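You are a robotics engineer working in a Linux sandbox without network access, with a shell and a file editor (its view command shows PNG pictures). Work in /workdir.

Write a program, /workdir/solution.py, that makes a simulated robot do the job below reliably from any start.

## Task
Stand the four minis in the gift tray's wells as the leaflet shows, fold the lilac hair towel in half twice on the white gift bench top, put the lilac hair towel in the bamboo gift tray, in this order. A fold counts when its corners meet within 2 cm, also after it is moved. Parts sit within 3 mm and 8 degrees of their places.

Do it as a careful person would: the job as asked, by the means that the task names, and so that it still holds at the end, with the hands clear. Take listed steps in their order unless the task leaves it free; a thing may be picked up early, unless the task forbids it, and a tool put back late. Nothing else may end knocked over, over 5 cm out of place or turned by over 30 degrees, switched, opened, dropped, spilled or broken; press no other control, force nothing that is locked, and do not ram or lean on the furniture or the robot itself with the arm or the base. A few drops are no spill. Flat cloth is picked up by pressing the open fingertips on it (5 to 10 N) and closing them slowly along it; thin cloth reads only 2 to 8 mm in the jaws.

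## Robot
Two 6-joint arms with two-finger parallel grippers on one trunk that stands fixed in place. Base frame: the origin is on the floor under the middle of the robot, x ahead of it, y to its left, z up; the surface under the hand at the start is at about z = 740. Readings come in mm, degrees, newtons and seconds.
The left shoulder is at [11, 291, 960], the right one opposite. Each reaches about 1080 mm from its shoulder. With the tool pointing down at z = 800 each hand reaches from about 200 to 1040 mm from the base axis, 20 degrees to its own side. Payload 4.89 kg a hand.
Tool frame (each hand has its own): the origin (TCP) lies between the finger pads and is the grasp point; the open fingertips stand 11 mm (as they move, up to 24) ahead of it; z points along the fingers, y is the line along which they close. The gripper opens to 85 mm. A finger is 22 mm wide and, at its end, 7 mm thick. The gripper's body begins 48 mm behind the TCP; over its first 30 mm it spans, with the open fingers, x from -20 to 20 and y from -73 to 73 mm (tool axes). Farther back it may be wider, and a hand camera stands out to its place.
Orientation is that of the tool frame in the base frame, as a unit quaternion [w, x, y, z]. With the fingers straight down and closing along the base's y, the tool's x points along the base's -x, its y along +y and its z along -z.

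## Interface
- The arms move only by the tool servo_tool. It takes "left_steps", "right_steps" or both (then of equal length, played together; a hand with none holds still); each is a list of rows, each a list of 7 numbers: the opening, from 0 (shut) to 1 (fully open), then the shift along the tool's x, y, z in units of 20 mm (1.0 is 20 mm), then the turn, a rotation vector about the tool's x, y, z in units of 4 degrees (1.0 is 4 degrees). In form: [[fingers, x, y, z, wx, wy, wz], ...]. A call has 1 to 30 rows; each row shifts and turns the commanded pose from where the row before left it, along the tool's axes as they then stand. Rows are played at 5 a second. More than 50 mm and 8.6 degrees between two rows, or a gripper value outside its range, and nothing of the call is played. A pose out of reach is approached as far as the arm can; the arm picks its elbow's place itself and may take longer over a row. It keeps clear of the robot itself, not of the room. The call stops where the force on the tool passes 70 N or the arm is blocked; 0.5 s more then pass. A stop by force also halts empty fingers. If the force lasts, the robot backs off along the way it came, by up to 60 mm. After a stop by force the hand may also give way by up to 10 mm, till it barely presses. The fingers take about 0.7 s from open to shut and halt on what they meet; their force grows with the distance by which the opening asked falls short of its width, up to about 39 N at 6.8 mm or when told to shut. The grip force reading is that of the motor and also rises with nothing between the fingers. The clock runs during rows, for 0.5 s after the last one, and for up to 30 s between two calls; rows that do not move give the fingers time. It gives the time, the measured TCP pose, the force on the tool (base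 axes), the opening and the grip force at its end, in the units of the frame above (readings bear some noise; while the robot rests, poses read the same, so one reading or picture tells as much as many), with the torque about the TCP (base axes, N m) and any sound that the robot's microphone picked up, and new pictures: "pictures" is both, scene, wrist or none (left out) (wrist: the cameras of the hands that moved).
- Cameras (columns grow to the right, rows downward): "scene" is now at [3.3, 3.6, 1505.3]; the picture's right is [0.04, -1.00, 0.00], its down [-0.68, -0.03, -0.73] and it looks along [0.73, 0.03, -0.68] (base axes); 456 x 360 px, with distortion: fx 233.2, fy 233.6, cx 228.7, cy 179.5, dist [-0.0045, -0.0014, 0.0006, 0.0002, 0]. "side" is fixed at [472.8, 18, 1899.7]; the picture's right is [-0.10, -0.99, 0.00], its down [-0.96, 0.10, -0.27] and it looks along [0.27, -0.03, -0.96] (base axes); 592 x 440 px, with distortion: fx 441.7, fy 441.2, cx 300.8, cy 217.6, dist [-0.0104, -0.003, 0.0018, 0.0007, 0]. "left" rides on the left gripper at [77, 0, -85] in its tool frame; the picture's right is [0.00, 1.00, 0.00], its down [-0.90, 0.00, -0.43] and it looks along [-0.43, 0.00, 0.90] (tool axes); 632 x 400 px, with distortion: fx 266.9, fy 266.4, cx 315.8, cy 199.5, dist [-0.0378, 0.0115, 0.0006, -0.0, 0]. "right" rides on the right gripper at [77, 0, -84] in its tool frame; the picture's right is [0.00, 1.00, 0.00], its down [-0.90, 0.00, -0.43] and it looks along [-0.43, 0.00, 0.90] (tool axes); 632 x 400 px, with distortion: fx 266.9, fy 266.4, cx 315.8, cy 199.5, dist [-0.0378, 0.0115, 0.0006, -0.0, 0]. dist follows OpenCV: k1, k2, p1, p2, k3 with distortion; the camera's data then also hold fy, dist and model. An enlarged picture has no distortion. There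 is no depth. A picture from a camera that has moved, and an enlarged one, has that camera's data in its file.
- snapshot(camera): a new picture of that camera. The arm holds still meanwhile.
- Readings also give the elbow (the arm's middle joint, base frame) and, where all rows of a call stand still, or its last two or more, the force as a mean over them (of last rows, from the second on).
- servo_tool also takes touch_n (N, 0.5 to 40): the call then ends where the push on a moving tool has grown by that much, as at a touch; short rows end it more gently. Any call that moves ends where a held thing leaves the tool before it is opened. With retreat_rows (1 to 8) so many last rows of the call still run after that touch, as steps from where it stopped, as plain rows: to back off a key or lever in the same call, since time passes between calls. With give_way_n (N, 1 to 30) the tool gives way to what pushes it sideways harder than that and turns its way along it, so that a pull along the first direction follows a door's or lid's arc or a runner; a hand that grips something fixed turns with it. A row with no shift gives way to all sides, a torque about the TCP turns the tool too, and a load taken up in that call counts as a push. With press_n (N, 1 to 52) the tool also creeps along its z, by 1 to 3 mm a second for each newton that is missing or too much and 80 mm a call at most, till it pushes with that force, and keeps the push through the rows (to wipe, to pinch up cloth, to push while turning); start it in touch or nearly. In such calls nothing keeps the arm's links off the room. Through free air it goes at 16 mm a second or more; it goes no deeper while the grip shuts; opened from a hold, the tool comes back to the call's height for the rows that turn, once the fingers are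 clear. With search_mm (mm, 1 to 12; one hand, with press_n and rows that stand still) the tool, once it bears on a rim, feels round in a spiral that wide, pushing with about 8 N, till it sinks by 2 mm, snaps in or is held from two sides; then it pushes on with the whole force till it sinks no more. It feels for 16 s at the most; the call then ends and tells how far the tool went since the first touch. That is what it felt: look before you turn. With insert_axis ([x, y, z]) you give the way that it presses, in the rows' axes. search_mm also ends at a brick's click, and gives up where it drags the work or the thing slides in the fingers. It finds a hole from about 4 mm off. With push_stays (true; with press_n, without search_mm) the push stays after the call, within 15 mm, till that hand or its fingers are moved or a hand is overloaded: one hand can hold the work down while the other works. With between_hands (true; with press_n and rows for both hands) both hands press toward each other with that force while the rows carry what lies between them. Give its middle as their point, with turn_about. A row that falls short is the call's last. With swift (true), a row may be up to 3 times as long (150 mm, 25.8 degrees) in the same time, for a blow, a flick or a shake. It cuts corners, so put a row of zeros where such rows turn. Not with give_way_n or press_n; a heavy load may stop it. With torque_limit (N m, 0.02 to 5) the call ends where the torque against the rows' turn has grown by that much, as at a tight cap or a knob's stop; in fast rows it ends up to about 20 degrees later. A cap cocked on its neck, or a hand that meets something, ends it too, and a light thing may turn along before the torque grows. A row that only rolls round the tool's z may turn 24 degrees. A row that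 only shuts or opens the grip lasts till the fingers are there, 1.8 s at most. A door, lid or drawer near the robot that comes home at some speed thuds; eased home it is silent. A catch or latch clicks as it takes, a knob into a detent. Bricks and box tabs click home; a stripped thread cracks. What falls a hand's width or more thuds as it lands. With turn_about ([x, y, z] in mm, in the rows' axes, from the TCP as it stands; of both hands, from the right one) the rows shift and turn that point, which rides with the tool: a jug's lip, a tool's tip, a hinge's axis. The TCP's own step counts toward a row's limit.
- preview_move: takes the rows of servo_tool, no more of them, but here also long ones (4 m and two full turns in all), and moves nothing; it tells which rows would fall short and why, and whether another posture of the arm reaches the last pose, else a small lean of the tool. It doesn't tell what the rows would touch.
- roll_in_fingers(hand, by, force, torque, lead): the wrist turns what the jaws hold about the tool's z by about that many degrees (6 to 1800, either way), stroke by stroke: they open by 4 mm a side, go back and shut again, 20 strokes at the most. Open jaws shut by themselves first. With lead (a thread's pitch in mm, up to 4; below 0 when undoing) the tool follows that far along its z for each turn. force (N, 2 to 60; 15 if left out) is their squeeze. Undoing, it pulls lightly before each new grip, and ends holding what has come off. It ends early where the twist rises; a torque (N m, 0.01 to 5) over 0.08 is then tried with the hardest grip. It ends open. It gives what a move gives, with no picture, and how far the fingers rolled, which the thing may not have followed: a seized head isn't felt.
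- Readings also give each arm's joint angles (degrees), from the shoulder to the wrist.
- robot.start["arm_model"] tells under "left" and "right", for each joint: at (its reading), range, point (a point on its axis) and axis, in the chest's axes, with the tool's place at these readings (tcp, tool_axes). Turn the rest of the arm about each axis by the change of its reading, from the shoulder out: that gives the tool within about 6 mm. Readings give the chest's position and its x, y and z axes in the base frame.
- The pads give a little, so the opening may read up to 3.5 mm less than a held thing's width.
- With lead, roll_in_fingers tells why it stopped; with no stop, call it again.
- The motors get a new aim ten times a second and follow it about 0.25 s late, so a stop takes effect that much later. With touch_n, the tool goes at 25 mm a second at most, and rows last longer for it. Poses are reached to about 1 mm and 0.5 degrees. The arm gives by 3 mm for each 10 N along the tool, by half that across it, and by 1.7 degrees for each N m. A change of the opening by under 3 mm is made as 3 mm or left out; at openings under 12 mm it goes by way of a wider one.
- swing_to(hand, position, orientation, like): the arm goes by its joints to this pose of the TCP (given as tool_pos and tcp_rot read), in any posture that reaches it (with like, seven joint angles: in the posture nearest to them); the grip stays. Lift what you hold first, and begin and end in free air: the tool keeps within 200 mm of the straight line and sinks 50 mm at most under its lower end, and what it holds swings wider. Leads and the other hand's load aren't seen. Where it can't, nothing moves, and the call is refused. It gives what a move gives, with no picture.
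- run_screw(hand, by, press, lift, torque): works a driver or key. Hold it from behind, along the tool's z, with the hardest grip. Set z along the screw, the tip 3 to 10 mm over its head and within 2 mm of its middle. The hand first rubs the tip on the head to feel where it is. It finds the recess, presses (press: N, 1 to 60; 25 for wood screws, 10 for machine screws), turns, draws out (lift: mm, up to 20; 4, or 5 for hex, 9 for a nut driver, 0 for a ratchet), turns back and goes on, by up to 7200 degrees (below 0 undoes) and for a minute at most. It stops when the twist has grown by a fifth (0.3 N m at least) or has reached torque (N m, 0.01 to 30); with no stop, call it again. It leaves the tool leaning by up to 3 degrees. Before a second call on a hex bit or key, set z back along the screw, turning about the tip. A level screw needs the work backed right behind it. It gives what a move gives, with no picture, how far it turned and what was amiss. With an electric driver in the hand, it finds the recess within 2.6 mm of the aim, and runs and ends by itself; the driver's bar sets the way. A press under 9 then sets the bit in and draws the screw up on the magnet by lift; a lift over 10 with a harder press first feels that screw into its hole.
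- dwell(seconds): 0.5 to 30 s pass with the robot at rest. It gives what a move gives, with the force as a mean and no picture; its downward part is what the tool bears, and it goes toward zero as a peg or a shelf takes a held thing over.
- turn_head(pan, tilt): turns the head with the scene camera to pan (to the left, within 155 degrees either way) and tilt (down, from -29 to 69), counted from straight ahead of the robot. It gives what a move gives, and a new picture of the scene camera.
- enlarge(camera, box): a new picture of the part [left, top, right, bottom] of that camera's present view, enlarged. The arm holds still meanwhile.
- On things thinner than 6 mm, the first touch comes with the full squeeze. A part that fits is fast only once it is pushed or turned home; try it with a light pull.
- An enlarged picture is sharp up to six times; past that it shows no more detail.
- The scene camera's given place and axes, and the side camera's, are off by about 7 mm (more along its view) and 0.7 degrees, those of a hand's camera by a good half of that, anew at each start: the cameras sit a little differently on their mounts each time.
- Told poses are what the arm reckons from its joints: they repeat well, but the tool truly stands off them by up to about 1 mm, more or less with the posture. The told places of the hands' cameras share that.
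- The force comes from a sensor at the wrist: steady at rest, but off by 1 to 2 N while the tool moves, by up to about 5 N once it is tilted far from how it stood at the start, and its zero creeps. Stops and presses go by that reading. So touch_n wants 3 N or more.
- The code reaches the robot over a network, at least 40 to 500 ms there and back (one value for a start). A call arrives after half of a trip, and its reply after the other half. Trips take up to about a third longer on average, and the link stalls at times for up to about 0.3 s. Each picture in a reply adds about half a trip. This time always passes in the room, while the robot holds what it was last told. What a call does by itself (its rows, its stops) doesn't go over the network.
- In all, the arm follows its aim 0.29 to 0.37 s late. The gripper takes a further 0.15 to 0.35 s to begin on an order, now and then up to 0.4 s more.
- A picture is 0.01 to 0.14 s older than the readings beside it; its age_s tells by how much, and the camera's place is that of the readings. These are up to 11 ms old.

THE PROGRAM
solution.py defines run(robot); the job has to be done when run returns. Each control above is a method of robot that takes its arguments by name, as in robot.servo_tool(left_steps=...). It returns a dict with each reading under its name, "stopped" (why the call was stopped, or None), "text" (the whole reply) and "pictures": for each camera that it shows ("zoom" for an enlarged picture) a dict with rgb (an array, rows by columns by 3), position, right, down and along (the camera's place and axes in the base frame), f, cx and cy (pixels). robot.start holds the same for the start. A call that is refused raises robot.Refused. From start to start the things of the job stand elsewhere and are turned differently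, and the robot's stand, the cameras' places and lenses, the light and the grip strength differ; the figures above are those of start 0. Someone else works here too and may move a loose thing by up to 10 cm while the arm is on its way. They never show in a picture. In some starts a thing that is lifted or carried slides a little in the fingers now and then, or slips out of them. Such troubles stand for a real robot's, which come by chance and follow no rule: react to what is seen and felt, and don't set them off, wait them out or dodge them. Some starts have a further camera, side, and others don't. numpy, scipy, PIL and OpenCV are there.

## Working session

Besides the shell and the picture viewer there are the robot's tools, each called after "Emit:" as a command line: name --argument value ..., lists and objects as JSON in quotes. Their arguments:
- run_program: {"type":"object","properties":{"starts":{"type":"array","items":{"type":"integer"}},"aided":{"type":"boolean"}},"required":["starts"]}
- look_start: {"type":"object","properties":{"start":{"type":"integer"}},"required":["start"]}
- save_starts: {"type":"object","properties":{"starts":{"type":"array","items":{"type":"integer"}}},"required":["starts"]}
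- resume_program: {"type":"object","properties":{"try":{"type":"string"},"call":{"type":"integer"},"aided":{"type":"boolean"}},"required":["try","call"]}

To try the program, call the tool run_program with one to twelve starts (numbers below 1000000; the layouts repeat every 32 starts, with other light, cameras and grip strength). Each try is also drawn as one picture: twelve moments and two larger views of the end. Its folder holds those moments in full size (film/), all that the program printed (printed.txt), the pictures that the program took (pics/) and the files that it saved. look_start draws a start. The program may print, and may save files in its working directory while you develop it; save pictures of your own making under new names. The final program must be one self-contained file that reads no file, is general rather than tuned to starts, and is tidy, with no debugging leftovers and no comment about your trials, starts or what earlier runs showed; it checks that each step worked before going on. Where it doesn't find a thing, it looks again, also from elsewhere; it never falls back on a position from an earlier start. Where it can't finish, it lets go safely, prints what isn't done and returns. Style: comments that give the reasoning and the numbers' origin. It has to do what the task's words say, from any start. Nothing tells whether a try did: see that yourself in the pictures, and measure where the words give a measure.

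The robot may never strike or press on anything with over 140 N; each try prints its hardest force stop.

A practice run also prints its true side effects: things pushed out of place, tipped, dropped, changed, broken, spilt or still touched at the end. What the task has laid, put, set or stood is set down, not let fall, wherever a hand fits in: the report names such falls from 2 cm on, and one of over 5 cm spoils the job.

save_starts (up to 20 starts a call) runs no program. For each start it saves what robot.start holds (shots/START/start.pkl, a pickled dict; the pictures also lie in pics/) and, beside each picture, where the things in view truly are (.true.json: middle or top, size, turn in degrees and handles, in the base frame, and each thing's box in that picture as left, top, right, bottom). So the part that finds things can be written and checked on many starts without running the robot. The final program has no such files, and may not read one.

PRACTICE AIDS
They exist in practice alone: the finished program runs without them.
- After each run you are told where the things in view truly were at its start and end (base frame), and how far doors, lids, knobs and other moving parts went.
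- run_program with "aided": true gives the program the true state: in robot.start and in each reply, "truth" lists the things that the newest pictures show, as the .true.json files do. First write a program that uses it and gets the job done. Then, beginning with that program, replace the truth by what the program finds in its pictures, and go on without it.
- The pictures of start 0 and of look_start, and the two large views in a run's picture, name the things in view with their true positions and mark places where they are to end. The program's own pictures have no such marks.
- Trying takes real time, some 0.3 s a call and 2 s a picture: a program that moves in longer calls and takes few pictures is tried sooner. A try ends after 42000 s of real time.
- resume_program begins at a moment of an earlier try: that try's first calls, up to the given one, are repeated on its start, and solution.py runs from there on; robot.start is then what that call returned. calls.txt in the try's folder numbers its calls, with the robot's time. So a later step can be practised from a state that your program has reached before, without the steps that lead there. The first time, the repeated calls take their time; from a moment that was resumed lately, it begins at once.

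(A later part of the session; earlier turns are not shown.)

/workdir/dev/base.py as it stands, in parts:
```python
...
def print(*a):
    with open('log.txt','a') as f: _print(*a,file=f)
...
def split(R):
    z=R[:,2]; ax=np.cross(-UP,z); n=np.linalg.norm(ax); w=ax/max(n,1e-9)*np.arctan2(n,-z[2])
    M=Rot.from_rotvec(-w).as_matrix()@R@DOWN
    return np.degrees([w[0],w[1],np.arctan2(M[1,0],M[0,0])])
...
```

View /workdir/scratch/m.png

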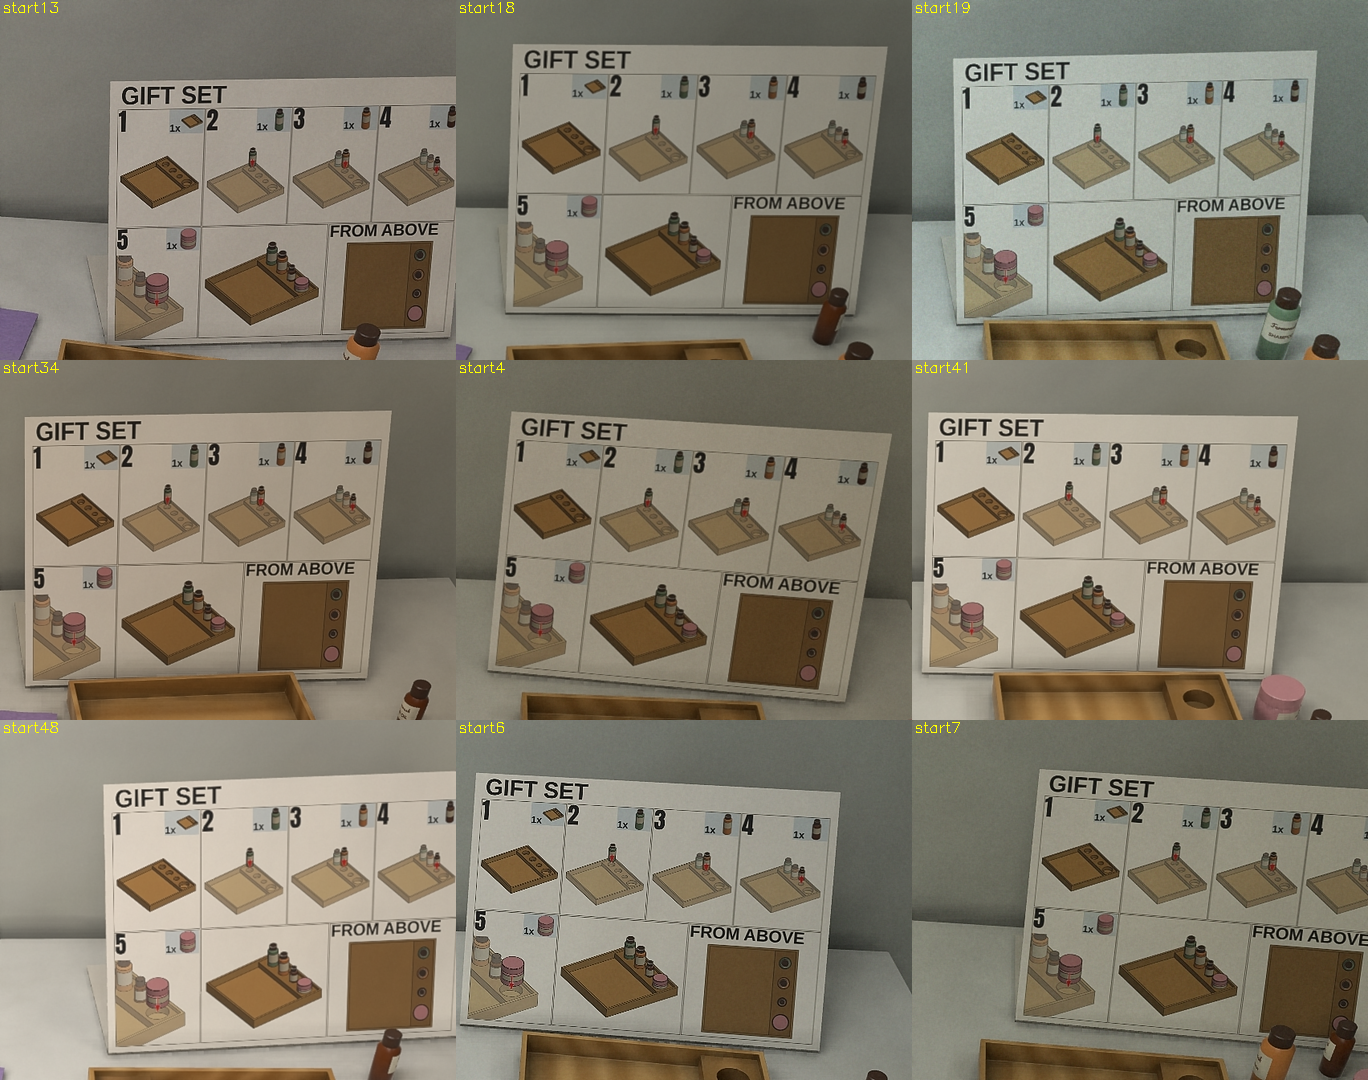

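```bash
cd /workdir && python - <<'EOF'
import pickle,cv2,numpy as np,glob
D,T=pickle.load(open('runs/014_start6/data.pkl','rb')); a=D[1][1]['rgb'][170:330,10:360,::-1]
D,T=pickle.load(open('runs/014_start33/data.pkl','rb')); b=D[1][1]['rgb'][190:350,50:400,::-1]
c=cv2.imread('start0/pics/000_side.png'); print(c.shape)
L=cv2.resize(np.vstack([a,b]),None,fx=3,fy=3,interpolation=cv2.INTER_CUBIC)
c=cv2.resize(c,None,fx=960/c.shape[0],fy=960/c.shape[0])[:,350:1200]
cv2.imwrite('scratch/m.png',np.hstack([L,c]))
EOF
```

```text
(440, 592, 3)
```

View /workdir/scratch/m.png

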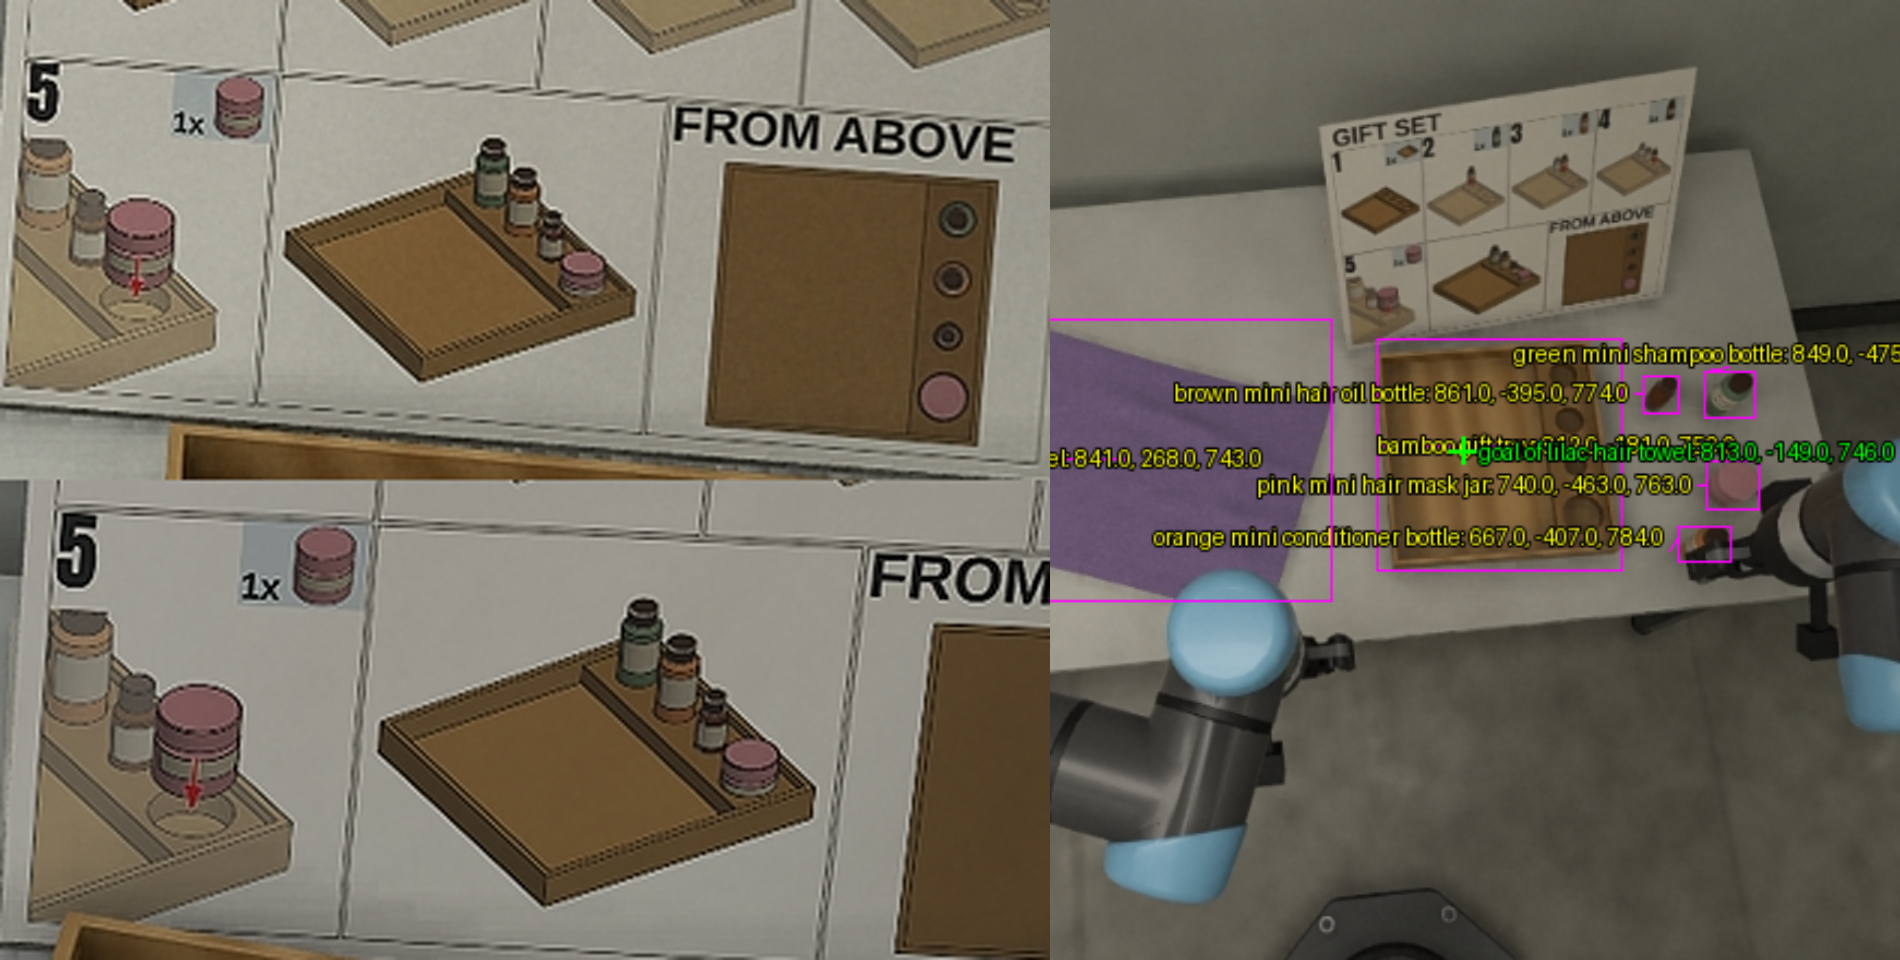

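```bash
mkdir -p /workdir/src && cd /workdir && cat > dev/vis0.py <<'EOF'
import numpy as np, cv2, pickle, glob
from scipy.spatial.transform import Rotation as Rot
from scipy.optimize import least_squares
UP=np.array([0,0,1.])
def rz(d):
    c,s=np.cos(np.radians(d)),np.sin(np.radians(d)); return np.array([[c,-s,0],[s,c,0],[0,0,1]])
class View:
    def __init__(s,p,mount=None):
        s.rgb=p['rgb'].astype(np.float32); s.p=np.array(p['position'],float)
        s.R=Rot.from_matrix(np.column_stack([p['right'],p['down'],p['along']])).as_matrix()
        s.f=np.array([p['f'],p.get('fy',p['f'])]); s.c=np.array([p['cx'],p['cy']]); s.dist=np.array(p.get('dist',np.zeros(5)),float)
        s.mount=np.zeros(6) if mount is None else mount
    def eye(s): return s.p+s.R@s.mount[:3]
    def project(s,X,mount=None):
        m=s.mount if mount is None else mount
        d=((np.asarray(X)-s.p)@s.R-m[:3])@Rot.from_rotvec(np.radians(m[3:])).as_matrix()
        z=np.maximum(d[...,2],1); x,y=d[...,0]/z,d[...,1]/z; r=np.minimum(x*x+y*y,3); k1,k2,p1,p2,k3=s.dist
        g=1+r*(k1+r*(k2+r*k3))
        return np.stack([x*g+2*p1*x*y+p2*(r+2*x*x),y*g+p1*(r+2*y*y)+2*p2*x*y],-1)*s.f+s.c
    def sample(s,uv,img=None):
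        img=s.rgb if img is None else img
        uv=np.asarray(uv,np.float32); sh=uv.shape[:-1]; uv=uv.reshape(sh[0],-1,2)
        o=cv2.remap(img,uv[...,0],uv[...,1],cv2.INTER_LINEAR,borderValue=0)
        return o.reshape(sh+img.shape[2:])
def load(): return {f.split('start')[1].split('/')[0]:pickle.load(open(f,'rb')) for f in sorted(glob.glob('/workdir/runs/014_*/data.pkl'))}
EOF
python - <<'EOF'
import sys; sys.path.insert(0,'/workdir/dev')
from vis0 import *
A=load()
D,T=A['33']; tr=T['bamboo gift tray']
ims=[]
for z in (760,):
  for i in (4,5,7):
    v=View(D[i][1]); g=np.stack(np.meshgrid(np.arange(-150,150,.5),np.arange(150,-150,-.5),[0]),-1)[:,:,0]
    im=v.sample(v.project(g@rz(tr['yaw']).T+[*tr['centre'][:2],z])).astype(np.uint8)[...,::-1].copy()
    for k in range(0,600,100): im[k,::4]=255; im[::4,k]=255
    ims.append(im)
cv2.imwrite('/workdir/scratch/m.png',np.hstack(ims))
# colours
np.set_printoptions(precision=2,suppress=True,linewidth=200)
for s,(D,T) in A.items():
    out=[]
    for v,name in ((View(D[2][1]),'scene'),):
        c=np.array(T['bamboo gift tray_top']['top']); E=T['white gift bench top_top']['top'][0]-310
        def col(v,X): return np.median(v.sample(v.project(np.array(X)+np.random.randn(50,3)*[8,8,0])),0)
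        w=col(v,[E+30,c[1]+150,740]); wood=col(v,c); vt=View(D[3][1]); tw=col(vt,T['lilac hair towel']['centre']); w2=col(vt,[E+520,T['lilac hair towel']['centre'][1],740])
        vr=View(D[5][1]); w3=np.percentile(vr.rgb.reshape(-1,3),90,axis=0)
        print(s,w,w2,'wood',wood/w,'towel',tw/w2,'wrist',w3,col(vr,c))
EOF
```

```text
13 [166.24 161.11 153.52] [161.78 158.36 150.  ] wood [0.79 0.59 0.37] towel [0.74 0.63 0.9 ] wrist [159. 148. 143.] [151.55 118.63  74.11]
18 [160.03 158.81 145.65] [153.12 152.8  140.48] wood [0.79 0.6  0.36] towel [0.77 0.66 0.93] wrist [186. 182. 169.] [160.02 127.14  79.96]
19 [186.39 199.01 191.52] [175.39 187.55 182.2 ] wood [0.79 0.61 0.38] towel [0.78 0.67 0.94] wrist [160. 171. 167.] [141.35 121.79  80.05]
33 [152.9  154.07 149.18] [148.   149.92 145.02] wood [0.86 0.67 0.44] towel [0.75 0.64 0.92] wrist [162. 164. 157.] [143.32 114.94  73.3 ]
34 [179.61 169.   152.32] [172.84 163.5  146.95] wood [0.85 0.67 0.43] towel [0.77 0.65 0.92] wrist [160. 136. 141.] [139.33 101.24  59.76]
4 [145.18 140.51 125.58] [142.68 138.8  123.77] wood [0.88 0.68 0.43] towel [0.74 0.63 0.89] wrist [156. 152. 133.] [129.74  99.23  54.97]
41 [189.19 185.38 171.  ] [181.66 178.19 164.68] wood [0.86 0.67 0.43] towel [0.78 0.67 0.94] wrist [177. 178. 166.] [155.17 123.56  77.95]
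48 [151.83 140.44 125.51] [204.46 199.25 187.46] wood [1.14 0.92 0.59] towel [0.8  0.69 0.95] wrist [213. 204. 190.] [175.68 135.57  84.6 ]
6 [177.3  178.54 168.88] [169.55 171.31 162.23] wood [0.79 0.6  0.37] towel [0.77 0.66 0.93] wrist [195. 200. 195.] [169.13 139.93  92.38]
7 [145.36 145.96 132.11] [141.32 143.17 129.55] wood [0.88 0.69 0.44] towel [0.72 0.62 0.89] wrist [142. 138. 123.] [134.58 104.2   61.11]
```

View /workdir/scratch/m.png

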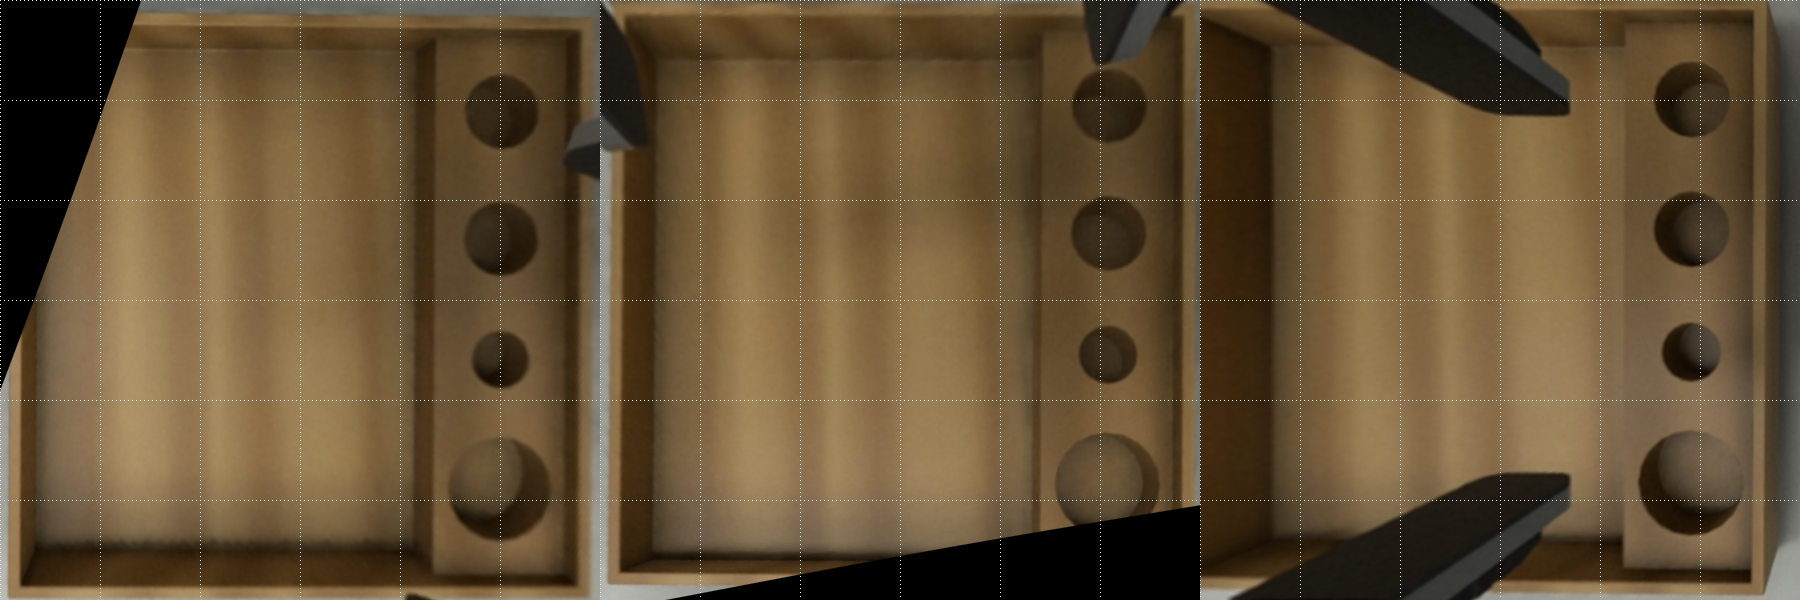

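```bash
cd /workdir && cat >> dev/vis0.py <<'EOF'
def normals(v,X,T,m=None):
    d=v.project(X+T*.5,m)-v.project(X-T*.5,m); n=d[:,::-1]*[-1,1]; return n/np.maximum(np.linalg.norm(n,axis=1,keepdims=True),1e-9)
def find_edges(v,uv,n,reach,tint=None):
    s=np.arange(-reach-1.5,reach+1.6,.5); P=uv[:,None]+n[:,None]*s[:,None]
    c=v.sample(P); H,W=v.rgb.shape[:2]; ok=((P>1)&(P<[W-2,H-2])).all((1,2))
    if tint is None: g=np.linalg.norm(c[:,:-4]-c[:,4:],axis=2)/8
    else:
        f=np.log(c+10)@tint; g=(f[:,:-4]-f[:,4:])/.08*(c[:,4:].max(2)>45)
    k=np.argmax(g,1); ok&=(k>0)&(k<g.shape[1]-1); k=np.clip(k,1,g.shape[1]-2); i=np.arange(len(k))
    a,b,d=g[i,k-1],g[i,k],g[i,k+1]; off=s[2:-2][k]+.25*(a-d)/np.minimum(a-2*b+d,-1e-6)
    return uv+n*np.where(ok,off,0)[:,None],ok&(b>1)
def ring(r,n):
    a=np.linspace(0,2*np.pi,n,endpoint=False); return np.stack([np.cos(a),np.sin(a),0*a],1)*r,np.stack([-np.sin(a),np.cos(a),0*a],1)
G0=np.array([135,128,32,20,96.5,96,32,-28,-93,18,18,14,25.])
def tray_edges(eye,G,sil):
    X=[];T=[]; t=np.linspace(-.93,.93,24)
    for k in range(4):
        R=rz(90*k); out=(eye@R)[0]>G[0]
        L=[(G[0],0 if out else G[2])] if sil else [(G[0],G[2])]+([(G[0],0)] if (eye@R)[0]>G[0]+eye[2]*.2 else [])+([(G[1],G[2])] if (eye@R)[0]<G[1]-eye[2]*.2 else [])
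        for a,z in L: X.append(np.stack([a+0*t,a*t,z+0*t],1)@R.T); T.append(np.tile(R[:,1],(len(t),1)))
    if not sil:
        for i in range(4):
            x,tt=ring(G[9+i],28); X.append(x+[G[4],G[5+i],G[3]]); T.append(tt)
    return np.vstack(X),np.vstack(T)
def calib(views,which,x0,freeG=False,G=G0,E0=None):
    # x: tray3, mounts 2x6, E, geometry
    x=np.r_[x0,np.zeros(12),E0,G]; x00=x.copy(); sig=np.r_[[50,50,20],[3,3,3,.3,.3,.3],[5,5,8,.5,.5,.5],20,np.full(len(G),3. if freeG else 1e-3)]
    if freeG: sig[16]=1e-3; sig[18]=1e-3
    def world(x,X): return X@rz(x[2]).T+[x[0],x[1],740]
    for reach,sil in ((14,1),(6,1),(3,0),(2,0),(2,0)):
        obs=[]
        for v,w in zip(views,which):
            m=x[3+6*w:9+6*w]; eye=(v.p-[x[0],x[1],740])@rz(x[2]); X,T=tray_edges(eye,x[16:],sil)
            X=world(x,X); n=normals(v,X,T@rz(x[2]).T,m); t,ok=find_edges(v,v.project(X,m),n,reach,np.array([1,0,-1.]) if sil else None)
            obs.append((v,w,eye,t,n,ok))
        def res(x): return [((v.project(world(x,tray_edges(eye,x[16:],sil)[0]),x[3+6*w:9+6*w])-t)*n).sum(1)[ok] for v,w,eye,t,n,ok in obs]
        sc=reach/6
        for it in range(5):
            r=np.concatenate(res(x)); J=np.stack([(np.concatenate(res(x+e*1e-3))-r)/1e-3 for e in np.eye(len(x))],1)
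            w=1/(1+(r/sc)**2)/1.0
            x=x-np.linalg.solve(J.T@(J*w[:,None])+np.diag(sig**-2),J.T@(w*r)+(x-x00)/sig**2)
    return x,[(len(r),round(float(np.median(abs(r))),2)) for r in res(x)]
EOF
python - <<'EOF'
import sys; sys.path.insert(0,'/workdir/dev')
from vis0 import *
np.set_printoptions(precision=2,suppress=True,linewidth=220)
A=load(); Gs=[]
for s,(D,T) in A.items():
    tr=T['bamboo gift tray']; x0=[*tr['centre'][:2],tr['yaw']]
    x,q=calib([View(D[i][1]) for i in (4,5,6,7,2)],[0,0,0,0,1],x0,True,E0=600)
    print(s,x[:3]-x0,x[3:9],x[9:15],q); Gs.append(x[16:])
print(np.array(Gs)); print(np.mean(Gs,0))
EOF
```

```text
13 [ 2.01 -2.63  0.34] [ 0.24 -0.19 -9.24  0.16  0.07  0.08] [  3.24  -3.44 -17.17   0.48   0.48  -0.48] [(255, 0.1), (218, 0.13), (214, 0.16), (175, 1.39), (208, 0.4)]
18 [ 2.65 -3.    0.09] [-0.43  2.78 -4.54 -0.21  0.4  -0.21] [ 2.69 -3.98 -3.2  -0.32  0.71  0.05] [(237, 0.22), (209, 0.22), (212, 0.17), (200, 0.22), (155, 0.34)]
19 [ 3.44 -1.65  0.1 ] [ 1.36  0.29 -2.76  0.05 -0.14  0.02] [ -0.97  -6.15 -17.09  -0.08   0.18   0.19] [(234, 0.32), (220, 0.31), (212, 0.2), (199, 0.49), (262, 0.29)]
33 [ 2.39 -2.2  -0.16] [ 0.93 -0.57  1.84 -0.37  0.29 -0.06] [ 1.02 -5.69 -1.08  0.21  0.1   0.11] [(237, 0.17), (217, 0.16), (207, 0.14), (151, 1.3), (188, 0.3)]
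34 [ 2.23 -2.13 -0.62] [  0.76   6.4  -13.38   0.48   0.18   0.21] [ 3.39 -3.06 -3.25  0.05  0.27  0.26] [(153, 0.5), (143, 0.62), (180, 0.35), (206, 0.21), (243, 0.3)]
4 [ 4.09 -2.43  0.16] [-2.15  2.18 -2.41  0.25 -0.12 -0.01] [-1.75 -4.81 -1.19  0.64 -0.17  0.14] [(246, 0.24), (210, 0.25), (209, 0.25), (191, 0.33), (205, 0.71)]
41 [ 2.89 -3.27 -0.14] [-2.57  2.72 -4.92  0.29  0.22 -0.02] [-2.28 -0.19 -9.94  0.41 -0.43 -0.1 ] [(235, 0.24), (210, 0.29), (208, 0.24), (198, 0.3), (181, 0.32)]
48 [ 3.01 -2.95 -0.27] [-4.04 -3.09 -8.74  0.36  0.06  0.23] [ 0.92 -1.23 14.7  -0.16 -0.45 -0.28] [(191, 0.31), (177, 0.25), (192, 0.3), (187, 1.26), (252, 0.16)]
6 [ 2.34 -2.07  0.5 ] [  4.11   1.98 -11.63  -0.12   0.    -0.24] [ 2.32 -5.47 -4.04 -0.13  0.27 -0.75] [(252, 0.12), (212, 0.09), (217, 0.12), (162, 1.32), (192, 0.62)]
7 [ 3.45 -3.01  0.75] [ 3.27 -1.66 -5.88 -0.11 -0.01 -0.13] [-1.58 -5.95 -4.8  -0.33  0.02 -0.2 ] [(240, 0.42), (224, 0.3), (219, 0.28), (203, 0.64), (200, 0.47)]
[[135.   129.    32.    24.4   97.03  92.01  29.82 -29.29 -92.47  17.96  18.02  13.97  25.18]
 [135.   128.89  32.    25.45  96.57  92.02  30.   -28.94 -91.83  17.96  17.91  13.84  25.02]
 [135.   128.95  32.    26.87  96.17  91.44  29.87 -28.69 -91.28  17.69  17.72  13.72  24.83]
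 [135.   129.06  32.    24.58  97.08  92.08  29.79 -29.31 -92.42  17.96  17.99  13.93  25.14]
 [135.   129.04  32.    21.59  96.3   95.01  31.59 -28.34 -93.39  18.35  18.33  13.9   25.68]
 [135.   128.91  32.    25.69  96.5   91.79  29.67 -29.26 -91.97  17.94  17.93  13.89  25.  ]
 [135.   128.92  32.    26.16  96.4   91.74  29.99 -28.79 -91.64  17.75  17.76  13.69  24.93]
 [135.   128.94  32.    20.89  97.55  96.37  30.26 -27.76 -90.8   16.42  17.45  13.24  24.76]
 [135.   128.91  32.    24.6   96.95  91.91  29.77 -29.33 -92.42  18.01  18.04  13.97  25.18]
 [135.   128.97  32.    25.64  96.58  91.69  29.85 -28.99 -91.79  17.8   17.85  13.77  24.99]]
[135.   128.96  32.    24.59  96.71  92.6   30.06 -28.87 -92.    17.78  17.9   13.79  25.07]
```

```bash
cd /workdir && python - <<'EOF'
import sys; sys.path.insert(0,'/workdir/dev')
from vis0 import *
np.set_printoptions(precision=2,suppress=True,linewidth=220)
A=load(); Gs=[]; G=np.array([135,129,32,24.5,97,92,30,-29,-92,18,18,14,25.])
ims=[]
for s,(D,T) in A.items():
    tr=T['bamboo gift tray']; x0=[*tr['centre'][:2],tr['yaw']]
    vs=[View(D[i][1]) for i in (4,5,6,7,2)]
    x,q=calib(vs,[0,0,0,0,1],x0,True,G,E0=600)
    print(s,x[:3]-x0,x[3:9],x[9:15],[b for a,b in q]); Gs.append(x[16:])
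    if s in('7','19'):
        for v in vs[:2]+vs[3:4]:
            X,_=tray_edges((v.p-[x[0],x[1],740])@rz(x[2]),x[16:],0); uv=v.project(X@rz(x[2]).T+[x[0],x[1],740],x[3:9]); im=v.rgb[...,::-1].astype(np.uint8).copy()
            for u in uv: cv2.circle(im,tuple(np.round(u*16).astype(int)),12,(0,255,0),-1,cv2.LINE_AA,4)
            ims.append(im)
print(np.array(Gs)); print(np.mean(Gs,0))
cv2.imwrite('scratch/m.png',np.vstack([np.hstack(ims[:3]),np.hstack(ims[3:])]))
EOF
```

```text
13 [ 1.83 -2.44  0.14] [ 0.59  0.14 -8.78  0.19 -0.02  0.25] [  2.34  -3.29 -17.46   0.51   0.51  -0.36] [0.14, 0.16, 0.15, 0.92, 0.37]
18 [ 2.57 -3.15  0.09] [-0.36  2.95 -4.5  -0.22  0.39 -0.22] [ 5.22 -4.51  2.56 -0.34  0.45  0.41] [0.23, 0.26, 0.17, 0.18, 0.38]
19 [ 3.34 -1.51  0.05] [ 1.52  0.1  -2.63 -0.   -0.17  0.06] [-0.31 -3.13 -6.06 -0.01  0.32 -0.05] [0.29, 0.29, 0.17, 0.41, 0.17]
33 [ 2.43 -2.15 -0.2 ] [ 0.84 -0.17  2.07 -0.32  0.31 -0.02] [ 0.72 -5.74 -0.88  0.21  0.11  0.13] [0.19, 0.17, 0.22, 1.32, 0.3]
34 [ 2.93 -2.24 -0.36] [  0.4    3.82 -13.61   0.2    0.27  -0.07] [ 3.1  -5.06 -3.33 -0.06  0.29  0.06] [0.27, 0.42, 0.19, 0.3, 0.25]
4 [ 3.99 -2.49  0.16] [-2.15  2.22 -2.35  0.23 -0.12 -0.01] [-1.4  -3.23 -1.79  0.73 -0.19  0.15] [0.23, 0.2, 0.21, 0.26, 0.56]
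41 [ 2.71 -3.42 -0.07] [-2.46  2.72 -4.8   0.23  0.21 -0.09] [-5.13 -6.55 -8.95  0.03 -0.51 -0.12] [0.27, 0.27, 0.25, 0.19, 0.15]
48 [ 3.03 -2.94 -0.3 ] [-4.17 -3.17 -8.75  0.36  0.08  0.26] [ 1.19 -2.77 12.11 -0.2  -0.51 -0.18] [0.29, 0.27, 0.29, 1.02, 0.12]
6 [ 2.24 -1.99  0.27] [  4.24   2.26 -11.39  -0.1   -0.06  -0.03] [ 2.31 -4.49 -4.1  -0.05  0.28 -0.61] [0.13, 0.14, 0.19, 1.03, 0.66]
7 [ 3.43 -3.03  0.72] [ 3.37 -1.41 -5.86 -0.07 -0.03 -0.12] [-1.45 -5.88 -5.05 -0.31  0.02 -0.17] [0.44, 0.31, 0.29, 0.54, 0.49]
[[135.   128.94  32.    25.66  96.52  91.6   29.77 -28.95 -91.71  17.8   17.9   13.87  25.02]
 [135.   128.94  32.    26.47  96.11  91.71  29.97 -28.71 -91.35  17.87  17.83  13.77  24.9 ]
 [135.   128.99  32.    26.89  96.28  91.42  29.92 -28.61 -91.11  17.69  17.72  13.75  24.81]
 [135.   129.02  32.    25.61  96.64  91.58  29.62 -29.22 -92.    17.86  17.91  13.87  25.03]
 [135.   128.76  32.    26.91 101.07  91.39  29.99 -28.42 -90.95  17.76  17.78  13.79  24.93]
 [135.   128.94  32.    26.34  96.19  91.59  29.67 -29.08 -91.62  17.9   17.89  13.85  24.93]
 [135.   128.95  32.    27.33  95.8   91.4   29.99 -28.46 -90.99  17.67  17.69  13.64  24.81]
 [135.   128.97  32.    21.65  98.17  91.96  30.18 -28.25 -90.42  17.68  17.42  13.58  24.75]
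 [135.   128.9   32.    25.73  96.47  91.52  29.67 -29.15 -91.93  17.88  17.95  13.89  25.05]
 [135.   128.99  32.    25.94  96.49  91.6   29.86 -28.94 -91.67  17.78  17.85  13.78  24.96]]
[135.   128.94  32.    25.85  96.97  91.58  29.86 -28.78 -91.37  17.79  17.8   13.78  24.92]
```

View /workdir/scratch/m.png

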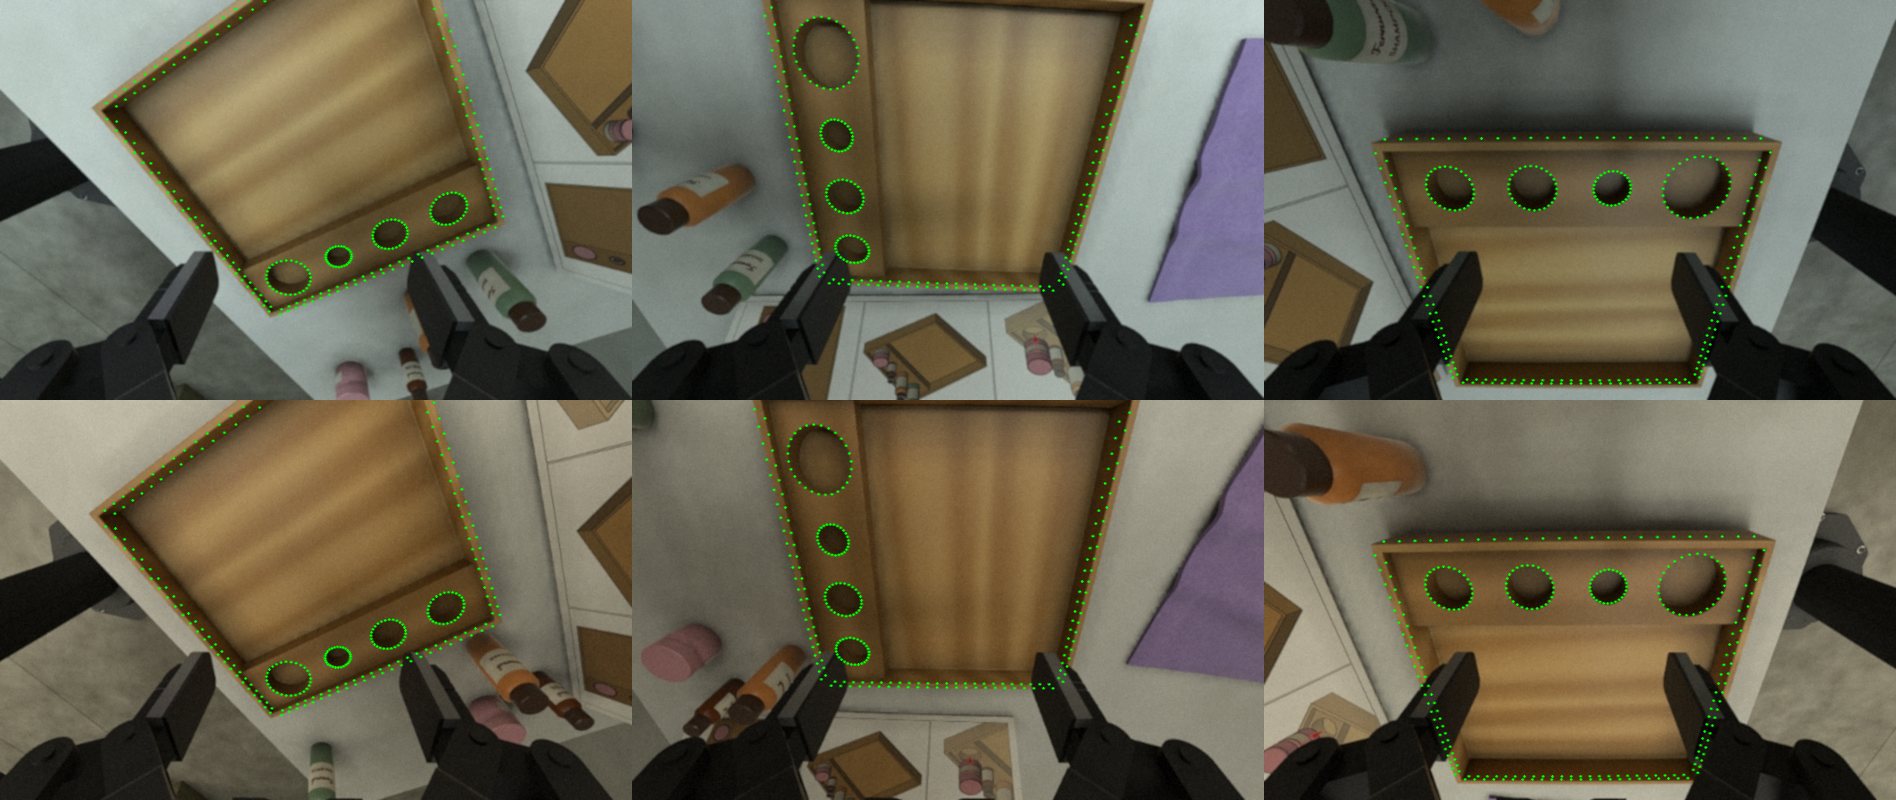

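```bash
cd /workdir && python - <<'EOF'
s=open('dev/vis0.py').read()
s=s.replace("f=np.log(c+10)@tint; g=(f[:,:-4]-f[:,4:])/.08","f=np.clip(np.log(c/v.white*200+10)@tint,.15,.55); g=(f[:,:-4]-f[:,4:])/.12")
s=s.replace("    def eye(s)","""        c=s.rgb[::4,::4].reshape(-1,3)+1; c=c[(abs(np.log(c[:,[0,2]]/c[:,[1]]))<.25).all(1)]; s.white=np.median(c[c[:,1]>np.percentile(c[:,1],75)],0)
    def eye(s)""")
s=s.replace("G0=np.array([135,128,32,20,96.5,96,32,-28,-93,18,18,14,25.])","G0=np.array([135,129,32,22,97,92,30,-29,-92,18,18,14,25.])")
open('dev/vis0.py','w').write(s)
import sys; sys.path.insert(0,'/workdir/dev')
from vis0 import *
np.set_printoptions(precision=2,suppress=True,linewidth=220)
A=load(); G=G0
for it in range(2):
  Gs=[]; out={}
  for s,(D,T) in A.items():
    tr=T['bamboo gift tray']; x0=[*tr['centre'][:2],tr['yaw']]
    vs=[View(D[i][1]) for i in (4,5,6,7,2)]
    x,q=calib(vs,[0,0,0,0,1],x0,True,G,E0=600); out[s]=x
    if it: print(s,x[:3]-x0,x[3:9],x[9:15],[b for a,b in q])
    Gs.append(x[16:])
  G=np.median(Gs,0); print(G,np.std(Gs,0))
pickle.dump(out,open('scratch/cal.pkl','wb'))
EOF
```

```text
Traceback (most recent call last):
  File "<stdin>", line 16, in <module>
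  File "/workdir/dev/vis0.py", line 65, in calib
    r=np.concatenate(res(x)); J=np.stack([(np.concatenate(res(x+e*1e-3))-r)/1e-3 for e in np.eye(len(x))],1)
                     ~~~^^^
  File "/workdir/dev/vis0.py", line 62, in res
    def res(x): return [((v.project(world(x,tray_edges(eye,x[16:],sil)[0]),x[3+6*w:9+6*w])-t)*n).sum(1)[ok] for v,w,eye,t,n,ok in obs]
                          ~~~~~~~~~~~~~~~~~~~~~~~~~~~~~~~~~~~~~~~~~~~~~~~~~~~~~~~~~~~~~~~~^~
ValueError: operands could not be broadcast together with shapes (304,2) (280,2) 
```

```bash
cd /workdir && sed -i 's/out=(eye@R)\[0\]>G\[0\]/out=(eye@R)[0]>135/; s/>G\[0\]+eye/>135+eye/; s/<G\[1\]-eye/<129-eye/' dev/vis0.py && cat > scratch/t1.py <<'EOF'
import sys; sys.path.insert(0,'/workdir/dev')
from vis0 import *
np.set_printoptions(precision=2,suppress=True,linewidth=220)
A=load(); G=G0
for it in range(2):
  Gs=[]; out={}
  for s,(D,T) in A.items():
    tr=T['bamboo gift tray']; x0=[*tr['centre'][:2],tr['yaw']]
    vs=[View(D[i][1]) for i in (4,5,6,7,2)]
    x,q=calib(vs,[0,0,0,0,1],x0,True,G,E0=600); out[s]=x
    if it: print(s,x[:3]-x0,x[3:9],x[9:15],[b for a,b in q])
    Gs.append(x[16:])
  G=np.median(Gs,0); print(G,np.std(Gs,0))
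pickle.dump(out,open('scratch/cal.pkl','wb'))
EOF
python scratch/t1.py
```

```text
[135.   129.28  32.    23.94  98.24  93.24  32.1  -26.06 -88.11  17.69  17.71  13.71  24.73] [0.   0.07 0.   0.16 0.12 0.14 0.13 0.13 0.12 0.05 0.05 0.06 0.06]
13 [-0.67  0.51  0.08] [ 0.65 -1.01 -4.41  0.13 -0.05  0.32] [ 1.12 -2.34 -1.5   0.4   0.44 -0.33] [0.11, 0.15, 0.13, 0.16, 0.12]
18 [-0.1  -0.41  0.18] [-0.28  0.27 -0.36 -0.5   0.39 -0.31] [ 5.53 -4.    9.78 -0.54  0.48  0.04] [0.14, 0.18, 0.21, 0.19, 0.13]
19 [ 1.12  1.03 -0.03] [ 2.06 -1.28  1.32 -0.04 -0.32  0.08] [ 0.33 -1.11 -1.13  0.02  0.31  0.07] [0.28, 0.21, 0.18, 0.29, 0.12]
33 [ 0.12  1.17 -0.06] [ 0.76 -1.39  6.43 -0.4   0.33 -0.12] [ 0.52 -4.47 15.22  0.13 -0.03  0.06] [0.13, 0.17, 0.11, 0.19, 0.11]
34 [ 0.34  0.27 -0.25] [ 0.42  2.77 -9.54  0.23  0.26 -0.12] [ 7.27 -1.61 -6.31 -0.01  0.01 -0.03] [0.2, 0.26, 0.14, 0.17, 0.16]
4 [1.45 0.33 0.25] [-2.1  -0.34  1.77 -0.05 -0.11 -0.1 ] [-1.64 -3.83  5.11  0.58 -0.42  0.26] [0.17, 0.2, 0.15, 0.16, 0.14]
41 [ 0.26 -0.54 -0.07] [-2.56  0.21 -0.65  0.01  0.23 -0.1 ] [-0.53 -1.66  1.98  0.19 -0.62 -0.07] [0.16, 0.19, 0.18, 0.17, 0.1]
48 [ 0.18 -0.16 -0.38] [-5.19 -4.71 -3.87  0.19  0.26  0.38] [ 0.57 -2.63 10.56 -0.23 -0.59  0.09] [0.13, 0.1, 0.11, 0.14, 0.15]
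6 [-0.37  1.02  0.1 ] [ 4.59  0.89 -6.81 -0.2  -0.17  0.12] [ 0.86 -0.81 -2.05  0.06  0.11 -0.45] [0.14, 0.13, 0.12, 0.17, 0.11]
7 [ 0.75 -0.22  0.48] [ 4.23 -1.88 -1.24 -0.04 -0.24 -0.03] [-2.59  2.22  2.3   0.05 -0.08  0.14] [0.3, 0.37, 0.23, 0.23, 0.12]
[135.   129.29  32.    23.96  98.24  93.26  32.14 -26.03 -88.07  17.69  17.71  13.71  24.73] [0.   0.07 0.   0.16 0.12 0.14 0.13 0.13 0.12 0.05 0.05 0.06 0.06]
```

```bash
cd /workdir && python - <<'EOF'
import sys; sys.path.insert(0,'/workdir/dev')
from vis0 import *
A=load(); cal=pickle.load(open('scratch/cal.pkl','rb'))
rows=[]
for kind in ('green','brown','pink'):
    cand=[]
    for s,(D,T) in A.items():
        t=[t for k,t in T.items() if k.startswith(kind)][0]; c=np.array([*t['centre'][:2],740])
        for i in range(4,12):
            v=View(D[i][1],cal[s][3:9]); uv=v.project(np.array([c,c+UP*t['size'][2]])); d=v.eye()-c
            if (uv>40).all() and (uv[:,0]<590).all() and (uv[:,1]<280).all() or ((abs(uv[:,0]-316)<85).all() and (uv[:,1]<375).all() and (uv[:,1]>40).all()):
                cand.append((np.hypot(*d[:2])/np.linalg.norm(d)**1.6,s,i,v,c))
    cand.sort(key=lambda a:-a[0]); r=[]
    for _,s,i,v,c in cand[:7]:
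        d=v.eye()-c; side=np.cross(UP,d); side/=np.linalg.norm(side)
        a,z=np.meshgrid(np.arange(-32,32,.25),np.arange(110 if kind=='green' else 85,-20,-.25))
        im=v.sample(v.project(c+a[...,None]*side+z[...,None]*UP)).astype(np.uint8)[...,::-1].copy()
        for k in range(0,100,10): im[np.argmin(abs(z[:,0]-k)),::6]=255
        r.append(im)
    rows.append(np.hstack(r))
cv2.imwrite('scratch/m.png',np.vstack(rows))
EOF
```

```text
(no output)
```

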